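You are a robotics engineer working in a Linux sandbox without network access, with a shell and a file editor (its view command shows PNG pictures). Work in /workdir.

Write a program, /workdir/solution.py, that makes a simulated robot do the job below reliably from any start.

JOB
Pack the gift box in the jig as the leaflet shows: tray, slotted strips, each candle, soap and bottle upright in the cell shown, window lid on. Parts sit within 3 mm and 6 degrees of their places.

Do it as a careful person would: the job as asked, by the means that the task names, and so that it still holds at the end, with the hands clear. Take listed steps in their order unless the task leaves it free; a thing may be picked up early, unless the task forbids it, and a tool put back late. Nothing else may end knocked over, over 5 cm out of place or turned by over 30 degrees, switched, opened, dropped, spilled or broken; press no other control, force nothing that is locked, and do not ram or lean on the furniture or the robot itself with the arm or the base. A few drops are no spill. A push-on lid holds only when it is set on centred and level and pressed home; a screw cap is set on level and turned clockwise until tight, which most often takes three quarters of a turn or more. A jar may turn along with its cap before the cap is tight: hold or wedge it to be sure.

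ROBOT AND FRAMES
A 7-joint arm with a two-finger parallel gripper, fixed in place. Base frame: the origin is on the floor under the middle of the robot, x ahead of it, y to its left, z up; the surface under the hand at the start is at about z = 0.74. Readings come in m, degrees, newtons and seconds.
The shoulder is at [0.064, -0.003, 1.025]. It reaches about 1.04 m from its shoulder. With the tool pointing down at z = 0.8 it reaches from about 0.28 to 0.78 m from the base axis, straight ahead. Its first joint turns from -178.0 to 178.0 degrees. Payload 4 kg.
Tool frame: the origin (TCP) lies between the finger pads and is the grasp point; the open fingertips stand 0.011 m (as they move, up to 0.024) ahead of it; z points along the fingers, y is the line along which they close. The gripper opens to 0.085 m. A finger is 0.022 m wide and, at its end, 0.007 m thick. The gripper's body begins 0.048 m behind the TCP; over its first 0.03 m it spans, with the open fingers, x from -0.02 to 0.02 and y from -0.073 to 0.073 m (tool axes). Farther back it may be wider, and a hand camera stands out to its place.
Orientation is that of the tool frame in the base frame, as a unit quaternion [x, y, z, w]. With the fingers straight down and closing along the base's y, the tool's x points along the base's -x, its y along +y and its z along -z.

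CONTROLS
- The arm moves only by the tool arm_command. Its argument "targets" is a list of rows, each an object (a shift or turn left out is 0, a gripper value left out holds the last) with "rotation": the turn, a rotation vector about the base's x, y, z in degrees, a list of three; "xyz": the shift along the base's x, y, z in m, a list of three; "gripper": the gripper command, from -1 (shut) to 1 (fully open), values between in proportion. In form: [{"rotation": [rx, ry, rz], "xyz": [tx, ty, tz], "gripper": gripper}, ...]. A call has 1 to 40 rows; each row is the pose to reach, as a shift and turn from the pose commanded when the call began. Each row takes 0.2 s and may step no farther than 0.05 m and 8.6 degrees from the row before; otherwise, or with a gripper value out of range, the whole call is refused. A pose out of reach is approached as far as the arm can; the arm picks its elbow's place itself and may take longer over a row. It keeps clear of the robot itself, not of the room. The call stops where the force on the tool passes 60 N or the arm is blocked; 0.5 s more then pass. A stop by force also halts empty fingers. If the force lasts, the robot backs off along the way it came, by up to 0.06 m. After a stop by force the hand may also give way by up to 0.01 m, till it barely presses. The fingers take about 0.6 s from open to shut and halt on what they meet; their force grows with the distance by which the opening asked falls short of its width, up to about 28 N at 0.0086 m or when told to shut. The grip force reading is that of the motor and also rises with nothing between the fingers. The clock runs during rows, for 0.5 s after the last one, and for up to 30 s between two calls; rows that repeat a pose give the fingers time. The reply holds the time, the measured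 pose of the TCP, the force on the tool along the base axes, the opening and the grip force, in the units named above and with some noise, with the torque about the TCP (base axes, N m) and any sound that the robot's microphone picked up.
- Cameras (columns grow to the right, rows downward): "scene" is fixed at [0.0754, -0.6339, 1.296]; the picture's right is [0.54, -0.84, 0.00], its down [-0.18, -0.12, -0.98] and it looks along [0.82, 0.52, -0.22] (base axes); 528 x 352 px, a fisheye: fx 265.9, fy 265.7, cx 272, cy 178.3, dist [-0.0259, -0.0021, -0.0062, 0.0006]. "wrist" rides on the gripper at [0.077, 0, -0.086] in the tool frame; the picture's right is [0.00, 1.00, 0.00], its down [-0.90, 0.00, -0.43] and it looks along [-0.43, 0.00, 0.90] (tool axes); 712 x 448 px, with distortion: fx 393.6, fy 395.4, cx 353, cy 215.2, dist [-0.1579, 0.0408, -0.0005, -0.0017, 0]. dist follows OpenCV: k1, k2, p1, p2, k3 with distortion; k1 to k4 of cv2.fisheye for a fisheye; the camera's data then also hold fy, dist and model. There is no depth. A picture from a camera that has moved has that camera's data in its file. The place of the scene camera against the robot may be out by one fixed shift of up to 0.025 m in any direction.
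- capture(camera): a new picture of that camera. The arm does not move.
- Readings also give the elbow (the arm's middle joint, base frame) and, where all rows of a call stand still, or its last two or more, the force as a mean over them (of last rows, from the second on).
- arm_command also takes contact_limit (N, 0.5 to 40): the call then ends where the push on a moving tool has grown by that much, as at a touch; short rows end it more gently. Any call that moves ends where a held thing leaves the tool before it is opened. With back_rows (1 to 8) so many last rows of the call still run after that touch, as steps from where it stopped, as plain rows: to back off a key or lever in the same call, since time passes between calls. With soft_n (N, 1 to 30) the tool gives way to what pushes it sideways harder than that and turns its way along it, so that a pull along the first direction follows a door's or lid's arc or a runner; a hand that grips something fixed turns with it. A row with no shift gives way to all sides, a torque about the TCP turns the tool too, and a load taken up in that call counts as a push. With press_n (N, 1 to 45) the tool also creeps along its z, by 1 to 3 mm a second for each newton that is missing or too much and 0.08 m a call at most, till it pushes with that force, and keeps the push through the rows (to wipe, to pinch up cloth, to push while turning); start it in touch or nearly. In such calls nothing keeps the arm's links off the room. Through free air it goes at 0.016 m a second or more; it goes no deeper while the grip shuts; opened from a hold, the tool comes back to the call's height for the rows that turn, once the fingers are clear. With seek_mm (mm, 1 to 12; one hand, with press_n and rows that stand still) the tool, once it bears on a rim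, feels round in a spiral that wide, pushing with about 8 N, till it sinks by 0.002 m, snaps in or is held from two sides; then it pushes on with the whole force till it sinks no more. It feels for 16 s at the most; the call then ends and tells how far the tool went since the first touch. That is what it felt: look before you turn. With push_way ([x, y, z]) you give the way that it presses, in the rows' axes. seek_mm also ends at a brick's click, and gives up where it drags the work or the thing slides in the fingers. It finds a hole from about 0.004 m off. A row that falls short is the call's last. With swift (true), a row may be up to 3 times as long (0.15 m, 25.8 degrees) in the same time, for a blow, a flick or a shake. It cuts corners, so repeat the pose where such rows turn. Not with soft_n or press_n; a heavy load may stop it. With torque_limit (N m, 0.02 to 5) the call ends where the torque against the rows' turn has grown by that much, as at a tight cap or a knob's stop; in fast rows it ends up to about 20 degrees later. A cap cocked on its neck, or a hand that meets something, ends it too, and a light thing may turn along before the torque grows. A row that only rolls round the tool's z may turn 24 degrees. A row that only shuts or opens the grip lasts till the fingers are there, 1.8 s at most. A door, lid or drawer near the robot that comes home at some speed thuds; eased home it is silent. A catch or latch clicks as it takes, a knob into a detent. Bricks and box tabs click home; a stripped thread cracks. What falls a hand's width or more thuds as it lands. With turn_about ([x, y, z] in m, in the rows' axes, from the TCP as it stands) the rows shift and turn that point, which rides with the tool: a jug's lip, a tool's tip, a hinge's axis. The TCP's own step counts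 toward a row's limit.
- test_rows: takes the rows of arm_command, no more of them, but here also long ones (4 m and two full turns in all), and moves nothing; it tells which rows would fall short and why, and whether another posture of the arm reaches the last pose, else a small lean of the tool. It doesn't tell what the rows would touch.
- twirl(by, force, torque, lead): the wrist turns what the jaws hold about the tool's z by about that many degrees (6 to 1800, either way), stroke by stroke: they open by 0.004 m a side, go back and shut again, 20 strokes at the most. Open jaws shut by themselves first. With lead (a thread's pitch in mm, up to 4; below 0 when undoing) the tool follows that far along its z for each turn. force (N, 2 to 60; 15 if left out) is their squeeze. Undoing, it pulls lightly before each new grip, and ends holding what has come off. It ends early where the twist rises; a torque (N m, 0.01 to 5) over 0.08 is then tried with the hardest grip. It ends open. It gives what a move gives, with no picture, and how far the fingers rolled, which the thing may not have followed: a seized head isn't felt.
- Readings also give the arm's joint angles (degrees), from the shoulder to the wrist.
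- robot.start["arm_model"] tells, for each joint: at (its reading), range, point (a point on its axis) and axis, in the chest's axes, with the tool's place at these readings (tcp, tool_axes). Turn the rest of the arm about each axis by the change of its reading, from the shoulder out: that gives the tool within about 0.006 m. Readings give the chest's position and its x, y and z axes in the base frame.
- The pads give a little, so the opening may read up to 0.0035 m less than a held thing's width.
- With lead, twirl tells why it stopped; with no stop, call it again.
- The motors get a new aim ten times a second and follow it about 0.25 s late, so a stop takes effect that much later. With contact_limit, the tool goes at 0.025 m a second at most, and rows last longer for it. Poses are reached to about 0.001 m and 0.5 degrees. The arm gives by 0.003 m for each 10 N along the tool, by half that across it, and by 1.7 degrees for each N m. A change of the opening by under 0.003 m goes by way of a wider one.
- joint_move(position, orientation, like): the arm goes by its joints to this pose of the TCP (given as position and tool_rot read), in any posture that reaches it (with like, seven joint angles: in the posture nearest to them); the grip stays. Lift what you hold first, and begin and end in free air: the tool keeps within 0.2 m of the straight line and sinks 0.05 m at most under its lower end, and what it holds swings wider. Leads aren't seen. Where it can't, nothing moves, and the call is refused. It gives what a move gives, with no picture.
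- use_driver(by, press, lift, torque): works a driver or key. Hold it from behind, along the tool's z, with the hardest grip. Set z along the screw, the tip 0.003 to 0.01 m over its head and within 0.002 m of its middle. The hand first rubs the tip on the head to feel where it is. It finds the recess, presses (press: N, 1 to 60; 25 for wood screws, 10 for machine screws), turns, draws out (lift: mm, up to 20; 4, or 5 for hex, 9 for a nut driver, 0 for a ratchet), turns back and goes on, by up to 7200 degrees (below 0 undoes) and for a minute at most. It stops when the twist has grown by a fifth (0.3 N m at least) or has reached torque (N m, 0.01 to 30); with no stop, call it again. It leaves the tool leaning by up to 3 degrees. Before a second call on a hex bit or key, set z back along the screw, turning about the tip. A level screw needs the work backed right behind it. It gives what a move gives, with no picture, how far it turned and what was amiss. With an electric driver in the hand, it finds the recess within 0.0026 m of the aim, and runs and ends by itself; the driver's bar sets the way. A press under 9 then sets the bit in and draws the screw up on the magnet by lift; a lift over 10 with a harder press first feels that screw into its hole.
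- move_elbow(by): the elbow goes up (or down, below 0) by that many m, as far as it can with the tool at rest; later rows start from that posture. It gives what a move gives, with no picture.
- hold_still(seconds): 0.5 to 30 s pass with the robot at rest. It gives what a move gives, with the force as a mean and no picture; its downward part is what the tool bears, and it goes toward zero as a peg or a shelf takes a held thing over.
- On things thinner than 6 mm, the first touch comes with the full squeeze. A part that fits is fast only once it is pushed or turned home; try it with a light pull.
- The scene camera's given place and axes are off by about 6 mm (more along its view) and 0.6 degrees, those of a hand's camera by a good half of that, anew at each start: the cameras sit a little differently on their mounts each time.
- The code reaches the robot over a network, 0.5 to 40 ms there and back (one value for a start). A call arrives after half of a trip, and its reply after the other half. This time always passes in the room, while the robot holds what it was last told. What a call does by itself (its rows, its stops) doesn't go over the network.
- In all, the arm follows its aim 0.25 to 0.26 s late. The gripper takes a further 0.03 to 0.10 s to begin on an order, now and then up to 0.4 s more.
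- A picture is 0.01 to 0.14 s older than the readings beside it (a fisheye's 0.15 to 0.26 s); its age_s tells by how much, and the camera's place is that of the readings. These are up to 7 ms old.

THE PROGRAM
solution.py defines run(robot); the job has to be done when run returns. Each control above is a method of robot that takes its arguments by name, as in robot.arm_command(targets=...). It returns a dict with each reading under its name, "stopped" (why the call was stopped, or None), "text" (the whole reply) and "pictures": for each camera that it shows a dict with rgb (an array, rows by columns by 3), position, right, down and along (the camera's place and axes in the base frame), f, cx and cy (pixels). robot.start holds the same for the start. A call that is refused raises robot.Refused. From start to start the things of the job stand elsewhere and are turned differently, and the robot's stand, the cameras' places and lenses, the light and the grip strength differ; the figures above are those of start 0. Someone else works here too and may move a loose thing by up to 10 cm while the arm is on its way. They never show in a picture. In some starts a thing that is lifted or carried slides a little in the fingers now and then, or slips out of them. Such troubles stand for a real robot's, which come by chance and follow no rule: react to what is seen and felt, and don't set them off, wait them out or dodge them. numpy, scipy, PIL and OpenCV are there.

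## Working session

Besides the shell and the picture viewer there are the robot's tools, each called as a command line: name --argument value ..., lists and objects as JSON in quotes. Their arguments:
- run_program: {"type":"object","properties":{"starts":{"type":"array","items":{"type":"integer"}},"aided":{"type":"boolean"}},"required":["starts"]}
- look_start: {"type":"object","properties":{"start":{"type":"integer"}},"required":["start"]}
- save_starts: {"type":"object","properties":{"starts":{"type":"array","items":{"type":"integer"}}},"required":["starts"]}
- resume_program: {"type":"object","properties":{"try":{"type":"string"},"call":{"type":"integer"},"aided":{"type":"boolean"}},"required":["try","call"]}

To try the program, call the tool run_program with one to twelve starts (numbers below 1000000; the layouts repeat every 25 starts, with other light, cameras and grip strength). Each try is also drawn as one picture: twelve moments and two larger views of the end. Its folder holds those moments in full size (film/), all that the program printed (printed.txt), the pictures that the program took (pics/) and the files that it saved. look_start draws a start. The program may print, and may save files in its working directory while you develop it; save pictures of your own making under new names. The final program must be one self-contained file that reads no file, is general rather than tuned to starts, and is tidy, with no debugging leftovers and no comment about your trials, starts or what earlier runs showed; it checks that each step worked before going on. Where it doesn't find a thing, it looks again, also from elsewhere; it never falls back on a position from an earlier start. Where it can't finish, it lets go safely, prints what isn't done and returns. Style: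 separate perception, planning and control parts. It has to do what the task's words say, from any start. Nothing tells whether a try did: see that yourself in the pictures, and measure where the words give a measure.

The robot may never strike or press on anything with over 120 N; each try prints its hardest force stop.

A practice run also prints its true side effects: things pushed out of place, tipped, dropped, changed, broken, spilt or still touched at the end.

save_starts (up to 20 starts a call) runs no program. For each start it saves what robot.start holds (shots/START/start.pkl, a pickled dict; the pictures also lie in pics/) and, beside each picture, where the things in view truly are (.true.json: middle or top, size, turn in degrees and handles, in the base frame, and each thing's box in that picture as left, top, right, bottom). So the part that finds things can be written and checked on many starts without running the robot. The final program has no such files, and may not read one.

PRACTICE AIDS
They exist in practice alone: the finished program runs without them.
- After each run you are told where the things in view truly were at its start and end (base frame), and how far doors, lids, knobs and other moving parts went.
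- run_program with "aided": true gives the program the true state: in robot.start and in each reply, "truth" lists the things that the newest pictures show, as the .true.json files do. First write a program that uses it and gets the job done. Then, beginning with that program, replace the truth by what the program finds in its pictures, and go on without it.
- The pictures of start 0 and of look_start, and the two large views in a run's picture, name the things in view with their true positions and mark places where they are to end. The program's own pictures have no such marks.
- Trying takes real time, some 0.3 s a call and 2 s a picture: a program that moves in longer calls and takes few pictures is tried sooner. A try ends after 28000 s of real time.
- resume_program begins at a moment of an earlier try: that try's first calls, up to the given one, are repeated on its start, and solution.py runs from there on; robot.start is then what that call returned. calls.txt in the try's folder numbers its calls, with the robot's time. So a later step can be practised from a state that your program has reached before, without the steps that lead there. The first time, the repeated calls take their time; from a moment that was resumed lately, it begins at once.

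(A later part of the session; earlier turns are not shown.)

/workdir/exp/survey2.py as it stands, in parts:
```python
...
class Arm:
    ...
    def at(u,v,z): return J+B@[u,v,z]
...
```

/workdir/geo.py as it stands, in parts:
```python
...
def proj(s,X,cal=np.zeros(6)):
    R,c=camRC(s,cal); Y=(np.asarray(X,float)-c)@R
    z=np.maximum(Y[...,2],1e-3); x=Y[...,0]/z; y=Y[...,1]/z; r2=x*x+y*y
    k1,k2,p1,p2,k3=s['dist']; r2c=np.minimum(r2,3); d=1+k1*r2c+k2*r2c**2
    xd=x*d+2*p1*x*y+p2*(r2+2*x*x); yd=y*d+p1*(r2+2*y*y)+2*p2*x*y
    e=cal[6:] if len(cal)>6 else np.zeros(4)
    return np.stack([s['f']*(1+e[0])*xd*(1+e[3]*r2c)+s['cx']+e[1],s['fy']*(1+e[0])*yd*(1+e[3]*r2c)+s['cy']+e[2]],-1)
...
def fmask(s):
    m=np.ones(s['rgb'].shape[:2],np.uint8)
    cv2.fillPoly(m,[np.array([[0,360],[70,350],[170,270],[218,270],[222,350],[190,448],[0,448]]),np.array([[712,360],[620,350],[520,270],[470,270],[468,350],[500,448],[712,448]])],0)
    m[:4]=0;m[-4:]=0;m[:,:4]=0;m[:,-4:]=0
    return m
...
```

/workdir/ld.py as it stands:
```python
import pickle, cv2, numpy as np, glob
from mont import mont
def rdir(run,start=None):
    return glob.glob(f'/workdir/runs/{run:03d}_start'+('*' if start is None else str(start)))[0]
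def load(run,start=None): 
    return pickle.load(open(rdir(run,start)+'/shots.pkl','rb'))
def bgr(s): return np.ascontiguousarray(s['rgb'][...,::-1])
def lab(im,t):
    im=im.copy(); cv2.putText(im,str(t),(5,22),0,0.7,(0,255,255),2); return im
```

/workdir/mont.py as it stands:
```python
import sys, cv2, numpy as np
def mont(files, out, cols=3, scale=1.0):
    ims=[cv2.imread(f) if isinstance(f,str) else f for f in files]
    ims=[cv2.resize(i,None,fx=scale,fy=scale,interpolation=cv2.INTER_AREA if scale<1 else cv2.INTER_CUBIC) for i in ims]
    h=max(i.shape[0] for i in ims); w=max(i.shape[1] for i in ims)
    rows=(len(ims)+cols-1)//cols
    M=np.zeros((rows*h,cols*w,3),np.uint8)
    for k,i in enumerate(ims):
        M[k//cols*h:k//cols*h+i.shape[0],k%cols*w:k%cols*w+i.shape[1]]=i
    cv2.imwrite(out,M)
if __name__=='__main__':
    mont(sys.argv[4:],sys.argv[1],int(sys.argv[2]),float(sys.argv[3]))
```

run_program --starts '[15,16,17,18,19,20,21,22,23,24,25]' --aided true

```text
start 15: the program ran to its end; ended at 34 s after 22 calls; force stops 0; side effects: none; picture: runs/010_start15/film.png
truly, at the start (base frame, m): kraft tray middle [0.767, -0.15, 0.766], turned -101.0 degrees; long strip middle [0.566, 0.559, 0.762], turned -90.0 degrees; long strip middle [0.599, 0.559, 0.762], turned -90.0 degrees; short strip middle [0.467, 0.558, 0.762], turned -90.0 degrees; short strip middle [0.5, 0.558, 0.762], turned -90.0 degrees; short strip middle [0.533, 0.558, 0.762], turned -90.0 degrees; green candle middle [0.543, -0.197, 0.772], turned -21.0 degrees; oil bottle middle [0.465, 0.096, 0.77], turned -19.0 degrees; pink soap middle [0.724, 0.064, 0.771], turned 37.0 degrees; green candle middle [0.472, -0.205, 0.772], turned 135.0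 degrees; oil bottle middle [0.781, 0.201, 0.77], turned 80.0 degrees; pink soap middle [0.498, -0.288, 0.767], turned -153.0 degrees; green candle middle [0.656, 0.067, 0.769], turned 90.0 degrees; oil bottle middle [0.568, -0.123, 0.776], turned -162.0 degrees; pink soap middle [0.6, 0.068, 0.77], turned -175.0 degrees; green candle middle [0.554, 0.005, 0.772], turned 166.0 degrees
truly, at the end (base frame, m): kraft tray middle [0.767, -0.15, 0.766], turned -101.0 degrees; long strip middle [0.566, 0.559, 0.762], turned -90.0 degrees; long strip middle [0.599, 0.559, 0.762], turned -90.0 degrees; short strip middle [0.467, 0.558, 0.762], turned -90.0 degrees; short strip middle [0.5, 0.558, 0.762], turned -90.0 degrees; short strip middle [0.533, 0.558, 0.762], turned -90.0 degrees; green candle middle [0.543, -0.197, 0.772], turned -21.0 degrees; oil bottle middle [0.465, 0.096, 0.77], turned -19.0 degrees; pink soap middle [0.724, 0.064, 0.771], turned 37.0 degrees; green candle middle [0.472, -0.205, 0.772], turned 135.0 degrees; oil bottle middle [0.781, 0.201, 0.77], turned 80.0 degrees; pink soap middle [0.498, -0.288, 0.767], turned -153.0 degrees; green candle middle [0.656, 0.067, 0.769], turned 90.0 degrees; oil bottle middle [0.568, -0.123, 0.776], turned -162.0 degrees; pink soap middle [0.6, 0.068, 0.77], turned -175.0 degrees; green candle middle [0.554, 0.005, 0.772], turned 166.0 degrees

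start 16: the program ran to its end; ended at 34 s after 22 calls; force stops 0; side effects: none; picture: runs/010_start16/film.png
truly, at the start (base frame, m): kraft tray middle [0.715, 0.217, 0.766], turned -130.0 degrees; long strip middle [0.057, 0.589, 0.762], turned -44.0 degrees; long strip middle [0.08, 0.613, 0.762], turned -44.0 degrees; short strip middle [-0.011, 0.518, 0.762], turned -44.0 degrees; short strip middle [0.012, 0.542, 0.762], turned -44.0 degrees; short strip middle [0.034, 0.566, 0.762], turned -44.0 degrees; green candle middle [0.319, 0.179, 0.766], turned -116.0 degrees; oil bottle middle [0.25, 0.201, 0.77], turned -21.0 degrees; pink soap middle [0.492, 0.105, 0.773], turned -40.0 degrees; green candle middle [0.532, -0.085, 0.769], turned 171.0 degrees; oil bottle middle [0.191, 0.271, 0.77], turned 102.0 degrees; pink soap middle [0.519, 0.163, 0.773], turned -45.0 degrees; green candle middle [0.644, -0.045, 0.766], turned -168.0 degrees; oil bottle middle [0.467, 0.235, 0.776], turned 110.0 degrees; pink soap middle [0.5, 0.469, 0.767], turned -39.0 degrees; green candle middle [0.485, 0.027, 0.772], turned 97.0 degrees
truly, at the end (base frame, m): kraft tray middle [0.715, 0.217, 0.766], turned -130.0 degrees; long strip middle [0.057, 0.589, 0.762], turned -44.0 degrees; long strip middle [0.08, 0.613, 0.762], turned -44.0 degrees; short strip middle [-0.011, 0.518, 0.762], turned -44.0 degrees; short strip middle [0.012, 0.542, 0.762], turned -44.0 degrees; short strip middle [0.034, 0.566, 0.762], turned -44.0 degrees; green candle middle [0.319, 0.179, 0.766], turned -116.0 degrees; oil bottle middle [0.25, 0.201, 0.77], turned -21.0 degrees; pink soap middle [0.492, 0.105, 0.773], turned -40.0 degrees; green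 candle middle [0.532, -0.085, 0.769], turned 171.0 degrees; oil bottle middle [0.191, 0.271, 0.77], turned 102.0 degrees; pink soap middle [0.519, 0.163, 0.773], turned -45.0 degrees; green candle middle [0.644, -0.045, 0.766], turned -168.0 degrees; oil bottle middle [0.467, 0.235, 0.776], turned 110.0 degrees; pink soap middle [0.5, 0.469, 0.767], turned -39.0 degrees; green candle middle [0.485, 0.027, 0.772], turned 97.0 degrees

start 17: the program ran to its end; ended at 32 s after 22 calls; force stops 0; side effects: none; picture: runs/010_start17/film.png
truly, at the start (base frame, m): kraft tray middle [0.605, 0.34, 0.766], turned -45.0 degrees; long strip middle [0.037, 0.679, 0.762], turned -44.0 degrees; long strip middle [0.06, 0.702, 0.762], turned -44.0 degrees; short strip middle [-0.032, 0.608, 0.762], turned -44.0 degrees; short strip middle [-0.009, 0.631, 0.762], turned -44.0 degrees; short strip middle [0.014, 0.655, 0.762], turned -44.0 degrees; green candle middle [0.212, 0.395, 0.766], turned 174.0 degrees; oil bottle middle [0.537, 0.015, 0.77], turned -51.0 degrees; pink soap middle [0.544, 0.124, 0.773], turned -70.0 degrees; green candle middle [0.457, 0.238, 0.772], turned 103.0 degrees; oil bottle middle [0.301, 0.213, 0.773], turned -26.0 degrees; pink soap middle [0.741, 0.237, 0.767], turned -27.0 degrees; green candle middle [0.384, 0.132, 0.769], turned 15.0 degrees; oil bottle middle [0.255, 0.31, 0.77], turned -112.0 degrees; pink soap middle [0.634, 0.086, 0.767], turned -122.0 degrees; green candle middle [0.416, 0.33, 0.772], turned 110.0 degrees
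truly, at the end (base frame, m): kraft tray middle [0.605, 0.34, 0.766], turned -45.0 degrees; long strip middle [0.037, 0.679, 0.762], turned -44.0 degrees; long strip middle [0.06, 0.702, 0.762], turned -44.0 degrees; short strip middle [-0.032, 0.608, 0.762], turned -44.0 degrees; short strip middle [-0.009, 0.631, 0.762], turned -44.0 degrees; short strip middle [0.014, 0.655, 0.762], turned -44.0 degrees; green candle middle [0.212, 0.395, 0.766], turned 174.0 degrees; oil bottle middle [0.537, 0.015, 0.77], turned -51.0 degrees; pink soap middle [0.544, 0.124, 0.773], turned -70.0 degrees; green candle middle [0.457, 0.238, 0.772], turned 103.0 degrees; oil bottle middle [0.301, 0.213, 0.773], turned -26.0 degrees; pink soap middle [0.741, 0.237, 0.767], turned -27.0 degrees; green candle middle [0.384, 0.132, 0.769], turned 15.0 degrees; oil bottle middle [0.255, 0.31, 0.77], turned -112.0 degrees; pink soap middle [0.634, 0.086, 0.767], turned -122.0 degrees; green candle middle [0.416, 0.33, 0.772], turned 110.0 degrees

start 18: the program ran to its end; ended at 32 s after 22 calls; force stops 0; side effects: none; picture: runs/010_start18/film.png
truly, at the start (base frame, m): kraft tray middle [0.668, -0.187, 0.766], turned -90.0 degrees; long strip middle [0.501, 0.464, 0.762], turned -88.0 degrees; long strip middle [0.534, 0.466, 0.762], turned -88.0 degrees; short strip middle [0.402, 0.461, 0.762], turned -88.0 degrees; short strip middle [0.435, 0.462, 0.762], turned -88.0 degrees; short strip middle [0.468, 0.463, 0.762], turned -88.0 degrees; green candle middle [0.408, 0.245, 0.766], turned -179.0 degrees; oil bottle middle [0.468, -0.293, 0.776], turned 47.0 degrees; pink soap middle [0.55, -0.214, 0.773], turned -6.0 degrees; green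 candle middle [0.393, -0.083, 0.772], turned -80.0 degrees; oil bottle middle [0.48, -0.032, 0.773], turned 92.0 degrees; pink soap middle [0.735, 0.078, 0.767], turned -154.0 degrees; green candle middle [0.385, -0.216, 0.772], turned -22.0 degrees; oil bottle middle [0.5, -0.393, 0.77], turned -43.0 degrees; pink soap middle [0.586, -0.034, 0.77], turned -178.0 degrees; green candle middle [0.455, -0.218, 0.772], turned -119.0 degrees
truly, at the end (base frame, m): kraft tray middle [0.668, -0.187, 0.766], turned -90.0 degrees; long strip middle [0.501, 0.464, 0.762], turned -88.0 degrees; long strip middle [0.534, 0.466, 0.762], turned -88.0 degrees; short strip middle [0.402, 0.461, 0.762], turned -88.0 degrees; short strip middle [0.435, 0.462, 0.762], turned -88.0 degrees; short strip middle [0.468, 0.463, 0.762], turned -88.0 degrees; green candle middle [0.408, 0.245, 0.766], turned -179.0 degrees; oil bottle middle [0.468, -0.293, 0.776], turned 47.0 degrees; pink soap middle [0.55, -0.214, 0.773], turned -6.0 degrees; green candle middle [0.393, -0.083, 0.772], turned -80.0 degrees; oil bottle middle [0.48, -0.032, 0.773], turned 92.0 degrees; pink soap middle [0.735, 0.078, 0.767], turned -154.0 degrees; green candle middle [0.385, -0.216, 0.772], turned -22.0 degrees; oil bottle middle [0.5, -0.393, 0.77], turned -43.0 degrees; pink soap middle [0.586, -0.034, 0.77], turned -178.0 degrees; green candle middle [0.455, -0.218, 0.772], turned -119.0 degrees

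start 19: the program ran to its end; ended at 35 s after 22 calls; force stops 0; side effects: none; picture: runs/010_start19/film.png
truly, at the start (base frame, m): kraft tray middle [0.76, 0.37, 0.766], turned -132.0 degrees; long strip middle [0.11, 0.676, 0.762], turned -47.0 degrees; long strip middle [0.134, 0.698, 0.762], turned -47.0 degrees; short strip middle [0.038, 0.608, 0.762], turned -47.0 degrees; short strip middle [0.062, 0.63, 0.762], turned -47.0 degrees; short strip middle [0.086, 0.653, 0.762], turned -47.0 degrees; green candle middle [0.435, 0.175, 0.772], turned -69.0 degrees; oil bottle middle [0.527, 0.234, 0.776], turned -128.0 degrees; pink soap middle [0.687, 0.049, 0.767], turned 68.0 degrees; green candle middle [0.363, 0.253, 0.766], turned 55.0 degrees; oil bottle middle [0.646, 0.44, 0.776], turned 126.0 degrees; pink soap middle [0.327, 0.326, 0.767], turned 36.0 degrees; green candle middle [0.488, 0.12, 0.772], turned -78.0 degrees; oil bottle middle [0.588, 0.099, 0.776], turned -111.0 degrees; pink soap middle [0.25, 0.384, 0.767], turned -91.0 degrees; green candle middle [0.741, 0.129, 0.766], turned -91.0 degrees
truly, at the end (base frame, m): kraft tray middle [0.76, 0.37, 0.766], turned -132.0 degrees; long strip middle [0.11, 0.676, 0.762], turned -47.0 degrees; long strip middle [0.134, 0.698, 0.762], turned -47.0 degrees; short strip middle [0.038, 0.608, 0.762], turned -47.0 degrees; short strip middle [0.062, 0.63, 0.762], turned -47.0 degrees; short strip middle [0.086, 0.653, 0.762], turned -47.0 degrees; green candle middle [0.435, 0.175, 0.772], turned -69.0 degrees; oil bottle middle [0.527, 0.234, 0.776], turned -128.0 degrees; pink soap middle [0.687, 0.049, 0.767], turned 68.0 degrees; green candle middle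 [0.363, 0.253, 0.766], turned 55.0 degrees; oil bottle middle [0.646, 0.44, 0.776], turned 126.0 degrees; pink soap middle [0.327, 0.326, 0.767], turned 36.0 degrees; green candle middle [0.488, 0.12, 0.772], turned -78.0 degrees; oil bottle middle [0.588, 0.099, 0.776], turned -111.0 degrees; pink soap middle [0.25, 0.384, 0.767], turned -91.0 degrees; green candle middle [0.741, 0.129, 0.766], turned -91.0 degrees

start 20: the program ran to its end; ended at 34 s after 22 calls; force stops 0; side effects: none; picture: runs/010_start20/film.png
truly, at the start (base frame, m): kraft tray middle [0.733, -0.26, 0.766], turned -92.0 degrees; long strip middle [0.505, 0.483, 0.762], turned -91.0 degrees; long strip middle [0.538, 0.483, 0.762], turned -91.0 degrees; short strip middle [0.406, 0.485, 0.762], turned -91.0 degrees; short strip middle [0.439, 0.485, 0.762], turned -91.0 degrees; short strip middle [0.472, 0.484, 0.762], turned -91.0 degrees; green candle middle [0.711, -0.055, 0.772], turned -92.0 degrees; oil bottle middle [0.45, -0.39, 0.77], turned -170.0 degrees; pink soap middle [0.421, -0.319, 0.773], turned 91.0 degrees; green candle middle [0.416, -0.083, 0.772], turned 21.0 degrees; oil bottle middle [0.419, -0.233, 0.776], turned 31.0 degrees; pink soap middle [0.579, -0.312, 0.773], turned -33.0 degrees; green candle middle [0.583, -0.383, 0.766], turned 164.0 degrees; oil bottle middle [0.517, -0.073, 0.776], turned -23.0 degrees; pink soap middle [0.42, 0.177, 0.767], turned -39.0 degrees; green candle middle [0.628, -0.095, 0.772], turned -37.0 degrees
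truly, at the end (base frame, m): kraft tray middle [0.733, -0.26, 0.766], turned -92.0 degrees; long strip middle [0.505, 0.483, 0.762], turned -91.0 degrees; long strip middle [0.538, 0.483, 0.762], turned -91.0 degrees; short strip middle [0.406, 0.485, 0.762], turned -91.0 degrees; short strip middle [0.439, 0.485, 0.762], turned -91.0 degrees; short strip middle [0.472, 0.484, 0.762], turned -91.0 degrees; green candle middle [0.711, -0.055, 0.772], turned -92.0 degrees; oil bottle middle [0.45, -0.39, 0.77], turned -170.0 degrees; pink soap middle [0.421, -0.319, 0.773], turned 91.0 degrees; green candle middle [0.416, -0.083, 0.772], turned 21.0 degrees; oil bottle middle [0.419, -0.233, 0.776], turned 31.0 degrees; pink soap middle [0.579, -0.312, 0.773], turned -33.0 degrees; green candle middle [0.583, -0.383, 0.766], turned 164.0 degrees; oil bottle middle [0.517, -0.073, 0.776], turned -23.0 degrees; pink soap middle [0.42, 0.177, 0.767], turned -39.0 degrees; green candle middle [0.628, -0.095, 0.772], turned -37.0 degrees

start 21: the program ran to its end; ended at 34 s after 22 calls; force stops 0; side effects: none; picture: runs/010_start21/film.png
truly, at the start (base frame, m): kraft tray middle [0.731, 0.276, 0.766], turned -29.0 degrees; long strip middle [0.078, 0.6, 0.762], turned -45.0 degrees; long strip middle [0.101, 0.624, 0.762], turned -45.0 degrees; short strip middle [0.008, 0.53, 0.762], turned -45.0 degrees; short strip middle [0.032, 0.554, 0.762], turned -45.0 degrees; short strip middle [0.055, 0.577, 0.762], turned -45.0 degrees; green candle middle [0.523, 0.161, 0.772], turned -72.0 degrees; oil bottle middle [0.253, 0.211, 0.77], turned 114.0 degrees; pink soap middle [0.525, -0.046, 0.773], turned 140.0 degrees; green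 candle middle [0.666, -0.009, 0.766], turned 104.0 degrees; oil bottle middle [0.321, 0.141, 0.77], turned -160.0 degrees; pink soap middle [0.582, 0.112, 0.773], turned -14.0 degrees; green candle middle [0.564, 0.012, 0.772], turned 153.0 degrees; oil bottle middle [0.583, -0.101, 0.77], turned 88.0 degrees; pink soap middle [0.124, 0.385, 0.767], turned -115.0 degrees; green candle middle [0.431, 0.075, 0.772], turned -45.0 degrees
truly, at the end (base frame, m): kraft tray middle [0.731, 0.276, 0.766], turned -29.0 degrees; long strip middle [0.078, 0.6, 0.762], turned -45.0 degrees; long strip middle [0.101, 0.624, 0.762], turned -45.0 degrees; short strip middle [0.008, 0.53, 0.762], turned -45.0 degrees; short strip middle [0.032, 0.554, 0.762], turned -45.0 degrees; short strip middle [0.055, 0.577, 0.762], turned -45.0 degrees; green candle middle [0.523, 0.161, 0.772], turned -72.0 degrees; oil bottle middle [0.253, 0.211, 0.77], turned 114.0 degrees; pink soap middle [0.525, -0.046, 0.773], turned 140.0 degrees; green candle middle [0.666, -0.009, 0.766], turned 104.0 degrees; oil bottle middle [0.321, 0.141, 0.77], turned -160.0 degrees; pink soap middle [0.582, 0.112, 0.773], turned -14.0 degrees; green candle middle [0.564, 0.012, 0.772], turned 153.0 degrees; oil bottle middle [0.583, -0.101, 0.77], turned 88.0 degrees; pink soap middle [0.124, 0.385, 0.767], turned -115.0 degrees; green candle middle [0.431, 0.075, 0.772], turned -45.0 degrees

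start 22: the program ran to its end; ended at 33 s after 22 calls; force stops 0; side effects: none; picture: runs/010_start22/film.png
truly, at the start (base frame, m): kraft tray middle [0.735, -0.095, 0.766], turned -90.0 degrees; long strip middle [0.516, 0.591, 0.762], turned -85.0 degrees; long strip middle [0.549, 0.594, 0.762], turned -85.0 degrees; short strip middle [0.418, 0.581, 0.762], turned -85.0 degrees; short strip middle [0.451, 0.585, 0.762], turned -85.0 degrees; short strip middle [0.483, 0.588, 0.762], turned -85.0 degrees; green candle middle [0.509, 0.066, 0.772], turned 75.0 degrees; oil bottle middle [0.506, -0.167, 0.776], turned 97.0 degrees; pink soap middle [0.597, 0.094, 0.773], turned -55.0 degrees; green candle middle [0.4, 0.026, 0.772], turned 75.0 degrees; oil bottle middle [0.587, -0.227, 0.77], turned -68.0 degrees; pink soap middle [0.594, -0.153, 0.773], turned -149.0 degrees; green candle middle [0.414, 0.23, 0.766], turned -36.0 degrees; oil bottle middle [0.376, -0.205, 0.77], turned -115.0 degrees; pink soap middle [0.377, 0.165, 0.767], turned -99.0 degrees; green candle middle [0.382, 0.39, 0.766], turned 178.0 degrees
truly, at the end (base frame, m): kraft tray middle [0.735, -0.095, 0.766], turned -90.0 degrees; long strip middle [0.516, 0.591, 0.762], turned -85.0 degrees; long strip middle [0.549, 0.594, 0.762], turned -85.0 degrees; short strip middle [0.418, 0.581, 0.762], turned -85.0 degrees; short strip middle [0.451, 0.585, 0.762], turned -85.0 degrees; short strip middle [0.483, 0.588, 0.762], turned -85.0 degrees; green candle middle [0.509, 0.066, 0.772], turned 75.0 degrees; oil bottle middle [0.506, -0.167, 0.776], turned 97.0 degrees; pink soap middle [0.597, 0.094, 0.773], turned -55.0 degrees; green candle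 middle [0.4, 0.026, 0.772], turned 75.0 degrees; oil bottle middle [0.587, -0.227, 0.77], turned -68.0 degrees; pink soap middle [0.594, -0.153, 0.773], turned -149.0 degrees; green candle middle [0.414, 0.23, 0.766], turned -36.0 degrees; oil bottle middle [0.376, -0.205, 0.77], turned -115.0 degrees; pink soap middle [0.377, 0.165, 0.767], turned -99.0 degrees; green candle middle [0.382, 0.39, 0.766], turned 178.0 degrees

start 23: the program ran to its end; ended at 33 s after 22 calls; force stops 0; side effects: none; picture: runs/010_start23/film.png
truly, at the start (base frame, m): kraft tray middle [0.656, -0.096, 0.766], turned -171.0 degrees; long strip middle [0.474, 0.572, 0.762], turned -92.0 degrees; long strip middle [0.507, 0.571, 0.762], turned -92.0 degrees; short strip middle [0.375, 0.576, 0.762], turned -92.0 degrees; short strip middle [0.408, 0.574, 0.762], turned -92.0 degrees; short strip middle [0.441, 0.573, 0.762], turned -92.0 degrees; green candle middle [0.307, -0.025, 0.766], turned -92.0 degrees; oil bottle middle [0.362, 0.164, 0.77], turned -83.0 degrees; pink soap middle [0.495, -0.096, 0.773], turned -89.0 degrees; green candle middle [0.485, 0.011, 0.772], turned 29.0 degrees; oil bottle middle [0.397, -0.104, 0.776], turned 123.0 degrees; pink soap middle [0.523, -0.277, 0.767], turned -15.0 degrees; green candle middle [0.368, -0.194, 0.772], turned 50.0 degrees; oil bottle middle [0.407, -0.29, 0.77], turned -112.0 degrees; pink soap middle [0.372, 0.1, 0.767], turned -132.0 degrees; green candle middle [0.333, -0.26, 0.766], turned 144.0 degrees
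truly, at the end (base frame, m): kraft tray middle [0.656, -0.096, 0.766], turned -171.0 degrees; long strip middle [0.474, 0.572, 0.762], turned -92.0 degrees; long strip middle [0.507, 0.571, 0.762], turned -92.0 degrees; short strip middle [0.375, 0.576, 0.762], turned -92.0 degrees; short strip middle [0.408, 0.574, 0.762], turned -92.0 degrees; short strip middle [0.441, 0.573, 0.762], turned -92.0 degrees; green candle middle [0.307, -0.025, 0.766], turned -92.0 degrees; oil bottle middle [0.362, 0.164, 0.77], turned -83.0 degrees; pink soap middle [0.495, -0.096, 0.773], turned -89.0 degrees; green candle middle [0.485, 0.011, 0.772], turned 29.0 degrees; oil bottle middle [0.397, -0.104, 0.776], turned 123.0 degrees; pink soap middle [0.523, -0.277, 0.767], turned -15.0 degrees; green candle middle [0.368, -0.194, 0.772], turned 50.0 degrees; oil bottle middle [0.407, -0.29, 0.77], turned -112.0 degrees; pink soap middle [0.372, 0.1, 0.767], turned -132.0 degrees; green candle middle [0.333, -0.26, 0.766], turned 144.0 degrees

start 24: the program ran to its end; ended at 32 s after 22 calls; force stops 0; side effects: none; picture: runs/010_start24/film.png
truly, at the start (base frame, m): kraft tray middle [0.675, 0.34, 0.766], turned -45.0 degrees; long strip middle [0.107, 0.695, 0.762], turned -48.0 degrees; long strip middle [0.131, 0.717, 0.762], turned -48.0 degrees; short strip middle [0.033, 0.629, 0.762], turned -48.0 degrees; short strip middle [0.058, 0.651, 0.762], turned -48.0 degrees; short strip middle [0.082, 0.673, 0.762], turned -48.0 degrees; green candle middle [0.432, 0.144, 0.766], turned -70.0 degrees; oil bottle middle [0.474, 0.243, 0.776], turned 174.0 degrees; pink soap middle [0.299, 0.345, 0.767], turned 38.0 degrees; green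 candle middle [0.59, 0.041, 0.77], turned 86.0 degrees; oil bottle middle [0.419, 0.281, 0.776], turned -43.0 degrees; pink soap middle [0.571, 0.264, 0.773], turned -180.0 degrees; green candle middle [0.516, 0.132, 0.772], turned -45.0 degrees; oil bottle middle [0.61, 0.126, 0.776], turned -45.0 degrees; pink soap middle [0.196, 0.46, 0.767], turned 100.0 degrees; green candle middle [0.672, 0.062, 0.766], turned 132.0 degrees
truly, at the end (base frame, m): kraft tray middle [0.675, 0.34, 0.766], turned -45.0 degrees; long strip middle [0.107, 0.695, 0.762], turned -48.0 degrees; long strip middle [0.131, 0.717, 0.762], turned -48.0 degrees; short strip middle [0.033, 0.629, 0.762], turned -48.0 degrees; short strip middle [0.058, 0.651, 0.762], turned -48.0 degrees; short strip middle [0.082, 0.673, 0.762], turned -48.0 degrees; green candle middle [0.432, 0.144, 0.766], turned -70.0 degrees; oil bottle middle [0.474, 0.243, 0.776], turned 174.0 degrees; pink soap middle [0.299, 0.345, 0.767], turned 38.0 degrees; green candle middle [0.59, 0.041, 0.77], turned 86.0 degrees; oil bottle middle [0.419, 0.281, 0.776], turned -43.0 degrees; pink soap middle [0.571, 0.264, 0.773], turned -180.0 degrees; green candle middle [0.516, 0.132, 0.772], turned -45.0 degrees; oil bottle middle [0.61, 0.126, 0.776], turned -45.0 degrees; pink soap middle [0.196, 0.46, 0.767], turned 100.0 degrees; green candle middle [0.672, 0.062, 0.766], turned 132.0 degrees

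start 25: the program ran to its end; ended at 33 s after 22 calls; force stops 0; side effects: none; picture: runs/010_start25/film.png
truly, at the start (base frame, m): kraft tray middle [0.694, -0.23, 0.766], turned -82.0 degrees; long strip middle [0.505, 0.478, 0.762], turned -92.0 degrees; long strip middle [0.538, 0.477, 0.762], turned -92.0 degrees; short strip middle [0.407, 0.482, 0.762], turned -92.0 degrees; short strip middle [0.44, 0.481, 0.762], turned -92.0 degrees; short strip middle [0.472, 0.48, 0.762], turned -92.0 degrees; green candle middle [0.552, -0.036, 0.77], turned 55.0 degrees; oil bottle middle [0.39, -0.304, 0.776], turned -119.0 degrees; pink soap middle [0.499, -0.154, 0.773], turned 57.0 degrees; green candle middle [0.518, -0.381, 0.766], turned -50.0 degrees; oil bottle middle [0.454, -0.22, 0.776], turned -3.0 degrees; pink soap middle [0.398, 0.216, 0.767], turned 58.0 degrees; green candle middle [0.361, -0.231, 0.769], turned -121.0 degrees; oil bottle middle [0.403, -0.378, 0.77], turned 72.0 degrees; pink soap middle [0.738, -0.001, 0.759], turned 179.0 degrees; green candle middle [0.408, -0.152, 0.772], turned -90.0 degrees
truly, at the end (base frame, m): kraft tray middle [0.694, -0.23, 0.766], turned -82.0 degrees; long strip middle [0.505, 0.478, 0.762], turned -92.0 degrees; long strip middle [0.538, 0.477, 0.762], turned -92.0 degrees; short strip middle [0.407, 0.482, 0.762], turned -92.0 degrees; short strip middle [0.44, 0.481, 0.762], turned -92.0 degrees; short strip middle [0.472, 0.48, 0.762], turned -92.0 degrees; green candle middle [0.552, -0.036, 0.77], turned 55.0 degrees; oil bottle middle [0.39, -0.304, 0.776], turned -119.0 degrees; pink soap middle [0.499, -0.154, 0.773], turned 57.0 degrees; green candle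 middle [0.518, -0.381, 0.766], turned -50.0 degrees; oil bottle middle [0.454, -0.22, 0.776], turned -3.0 degrees; pink soap middle [0.398, 0.216, 0.767], turned 58.0 degrees; green candle middle [0.361, -0.231, 0.769], turned -121.0 degrees; oil bottle middle [0.403, -0.378, 0.77], turned 72.0 degrees; pink soap middle [0.738, -0.001, 0.759], turned 179.0 degrees; green candle middle [0.408, -0.152, 0.772], turned -90.0 degrees
```

```bash
cd /workdir && cat > data.py <<'E'
from ld import *
import os
def survey(k):
    if k==0: return load(10,25)
    if k in(3,5): return load(8,k)
    return load(9 if k<15 else 10,k)
def truth(S):
    T={}
    for s in S:
        for t in s['truth']: T[(t['name'],tuple(t['centre']))]=t
    return list(T.values())
E
python3 - <<'E'
from data import *
from geo import *
for k in range(25):
    S=survey(k); T=truth(S)
    o=[t for t in T if t['name'] not in('green candle','oil bottle','pink soap','long strip','short strip','kraft tray')]
    tl=[(t['name'][-4:],t['tilt']) for t in T if t['tilt']>0]
    print(k,len(T),o,tl, 'qmax',np.abs([s['q'][2] for s in S if 'q' in s] or [0]).max())
def col(S,X,tags):
    out=[]
    for s in S:
        if s['tag'] not in tags: continue
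        p=proj(s,np.array(X)); m=fmask(s)
        if 5<p[0]<706 and 5<p[1]<442 and m[int(p[1]),int(p[0])]: out.append(s['rgb'][int(p[1])-2:int(p[1])+3,int(p[0])-2:int(p[0])+3].reshape(-1,3).mean(0))
    return out
def ab(c): c=np.array(c)+1.; return np.c_[np.log(c[:,0]/c[:,1]),np.log(c[:,2]/c[:,1]),c[:,1]]
for k in range(0,25,2):
    S=survey(k); T=truth(S)
    im=np.concatenate([s['rgb'][::4,::4].reshape(-1,3) for s in S]); f=ab(im); g=f[(f[:,0]<-0.05)&(f[:,1]<-0.1)&(f[:,2]>70)]
    ref=np.median(g,0); r=[f'{k:2d} table {ref.round(2)}']
    for n,dz in (('green candle',0.026),('pink soap',0.027),('oil bottle',0.03),('kraft tray',-0.017)):
        c=sum([col(S,np.array(t['centre'])+[0.003,0,dz],('goods',)) for t in T if t['name']==n and t['tilt']==0],[])
        if c: f=ab(c)-[ref[0],ref[1],0]; r.append(f"{n[-4:]} {np.median(f,0).round(2)}±{f.std(0)[:2].round(2)}")
    print(*r)
E
```

```text
0 16 [] [('ndle', 16), ('ndle', 12), ('soap', 90)] qmax 24.5
1 17 [] [('ndle', 12), ('ttle', 12)] qmax 39.8
2 16 [] [('soap', 17)] qmax 38.5
3 16 [] [('ttle', 12), ('ndle', 17), ('ttle', 15), ('ndle', 12)] qmax 0
4 16 [] [('tray', 3), ('ndle', 12), ('ndle', 19), ('ttle', 13)] qmax 48.6
5 16 [] [('ttle', 17), ('ttle', 20)] qmax 0
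6 16 [] [('soap', 15)] qmax 61.5
7 16 [] [('ndle', 14)] qmax 22.8
8 16 [] [('ndle', 12)] qmax 35.3
9 16 [] [('soap', 11), ('ttle', 16)] qmax 49.2
10 16 [] [('ndle', 10)] qmax 47.5
11 16 [] [('ndle', 13)] qmax 22.1
12 16 [] [] qmax 113.7
13 16 [] [('ndle', 18), ('ttle', 12)] qmax 31.4
14 16 [] [] qmax 22.3
15 16 [] [('soap', 16), ('ndle', 13), ('soap', 13)] qmax 22.8
16 16 [] [('ndle', 13)] qmax 58.2
17 16 [] [('ttle', 13), ('ndle', 14)] qmax 36.2
18 19 [{'name': 'window lid', 'centre': [0.715, 0.531, 0.785], 'size': [0.229, 0.17, 0.07], 'yaw': -178.0, 'tilt': 4, 'foot_top_z': [0.74, 0.829]}] [('ttle', 13), ('soap', 14), (' lid', 4)] qmax 32.2
19 16 [] [] qmax 33.7
20 16 [] [] qmax 28.2
21 16 [] [('tray', 3)] qmax 57.5
22 16 [] [] qmax 23.2
23 16 [] [] qmax 23.9
24 16 [] [('ndle', 16)] qmax 32.0
 0 table [ -0.08  -0.24 130.  ] ndle [ -0.15  -0.22 128.54]±[0.04 0.04] soap [  0.51   0.23 141.4 ]±[0.09 0.02] ttle [ 0.21  0.16 59.84]±[0.01 0.01] tray [  0.41  -0.24 133.62]±[0. 0.]
 2 table [ -0.13  -0.2  126.  ] ndle [ -0.18  -0.25 132.18]±[0.03 0.03] soap [  0.55   0.24 113.56]±[0.03 0.02] ttle [ 0.19  0.16 64.88]±[0.01 0.01] tray [  0.41  -0.24 130.56]±[0. 0.]
 4 table [ -0.11  -0.21 112.  ] ndle [ -0.15  -0.21 113.84]±[0.01 0.01] soap [  0.54   0.23 120.8 ]±[0.02 0.01] ttle [ 0.23  0.19 35.72]±[0.02 0.02]
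 6 table [ -0.12  -0.2  121.  ] ndle [ -0.14  -0.21 123.76]±[0.03 0.04] soap [  0.52   0.23 140.24]±[0.01 0.  ] ttle [ 0.2   0.16 49.72]±[0.01 0.01] tray [  0.42  -0.23 126.98]±[0. 0.]
 8 table [ -0.14  -0.19 114.  ] ndle [ -0.11  -0.19 119.14]±[0.02 0.02] soap [  0.53   0.23 127.02]±[0.01 0.  ] ttle [ 0.2   0.17 62.72]±[0.01 0.  ] tray [  0.42  -0.24 123.9 ]±[0. 0.]
10 table [ -0.13  -0.24 113.  ] ndle [ -0.14  -0.21 120.56]±[0.02 0.02] soap [  0.53   0.23 130.5 ]±[0.02 0.01] ttle [ 0.2   0.16 65.92]±[0.02 0.01] tray [  0.42  -0.24 123.24]±[0. 0.]
12 table [ -0.12  -0.23 121.  ] ndle [ -0.11  -0.19 121.4 ]±[0.03 0.03] soap [  0.52   0.23 135.32]±[0.02 0.01] ttle [ 0.23  0.18 39.48]±[0.05 0.04] tray [  0.42  -0.24 124.12]±[0. 0.]
14 table [ -0.13  -0.18 100.  ] ndle [ -0.13  -0.19 101.1 ]±[0.03 0.03] soap [  0.53   0.23 112.38]±[0.02 0.01] ttle [ 0.22  0.19 41.2 ]±[0.01 0.01] tray [  0.43  -0.24 101.9 ]±[0. 0.]
16 table [ -0.08  -0.23 124.  ] ndle [ -0.12  -0.2  117.54]±[0.04 0.04] soap [  0.52   0.23 140.6 ]±[0.01 0.  ] ttle [ 0.22  0.16 44.08]±[0.01 0.01] tray [  0.41  -0.24 126.42]±[0. 0.]
18 table [ -0.1   -0.26 114.  ] ndle [ -0.17  -0.24 115.36]±[0.02 0.03] soap [  0.53   0.23 128.84]±[0.02 0.  ] ttle [ 0.2   0.16 58.68]±[0.01 0.01] tray [  0.42  -0.25 110.68]±[0. 0.]
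20 table [ -0.09  -0.23 113.  ] ndle [ -0.14  -0.21 113.66]±[0.03 0.03] soap [  0.53   0.24 126.88]±[0.02 0.01] ttle [ 0.21  0.17 58.96]±[0.01 0.  ] tray [  0.42  -0.24 116.76]±[0. 0.]
22 table [ -0.12  -0.21 106.  ] ndle [ -0.18  -0.25 103.84]±[0.02 0.02] soap [  0.53   0.24 114.12]±[0.03 0.01] ttle [ 0.21  0.15 39.92]±[0.02 0.02] tray [  0.42  -0.25 106.56]±[0. 0.]
24 table [ -0.14  -0.21 121.  ] ndle [ -0.17  -0.23 129.4 ]±[0.04 0.04] soap [  0.53   0.23 138.5 ]±[0.01 0.01] ttle [ 0.2   0.16 60.88]±[0.01 0.01] tray [  0.42  -0.24 128.54]±[0. 0.]
```

```bash
cd /workdir && cat > t.py <<'E'
from data import *
from geo import *
def chroma(s,ref):
    f=np.log(cv2.GaussianBlur(s['rgb'].astype(np.float32),(0,0),0.8)+2)
    return f[...,0]-f[...,1]-ref[0]-0.11,f[...,2]-f[...,1]-ref[1]-0.22,f[...,1]
H=np.zeros((700,900,4))
for k in range(0,25,2):
    S=survey(k)
    im=np.log(np.concatenate([s['rgb'][::4,::4].reshape(-1,3) for s in S])+2.); f=np.c_[im[:,0]-im[:,1],im[:,2]-im[:,1],im[:,1]]
    ref=np.median(f[(f[:,0]<-0.05)&(f[:,1]<-0.1)&(f[:,2]>4.2)],0)
    for s in S:
        a,b,l=chroma(s,ref); m=fmask(s)>0
        x=np.clip((a[m]+0.7)*400,0,899).astype(int); y=np.clip((0.7-b[m])*400,0,699).astype(int)
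        np.add.at(H,(y,x),np.c_[s['rgb'][m][:,::-1],np.ones(m.sum())])
n=H[...,3:]; c=H[...,:3]/np.maximum(n,1); c=c/np.maximum(c.max(2,keepdims=True),1)*255*np.clip(np.log1p(n)/8,0,1)**1.5
c=c.astype(np.uint8).copy()
for v in np.arange(-0.6,1.5,0.2): cv2.line(c,(int((v+0.7)*400),0),(int((v+0.7)*400),700),(60,60,60)); cv2.putText(c,f'{v:.1f}',(int((v+0.7)*400),12),0,0.4,(255,255,255))
for v in np.arange(-1,0.7,0.2): cv2.line(c,(0,int((0.7-v)*400)),(900,int((0.7-v)*400)),(60,60,60)); cv2.putText(c,f'{v:.1f}',(0,int((0.7-v)*400)),0,0.4,(255,255,255))
cv2.imwrite('v/a.png',c)
S=load(5); 
mont([lab(bgr(S[i]),i) for i in (21,22,23,24)],'v/b.png',2,1.1)
E
python3 t.py
```

```text
(no output)
```

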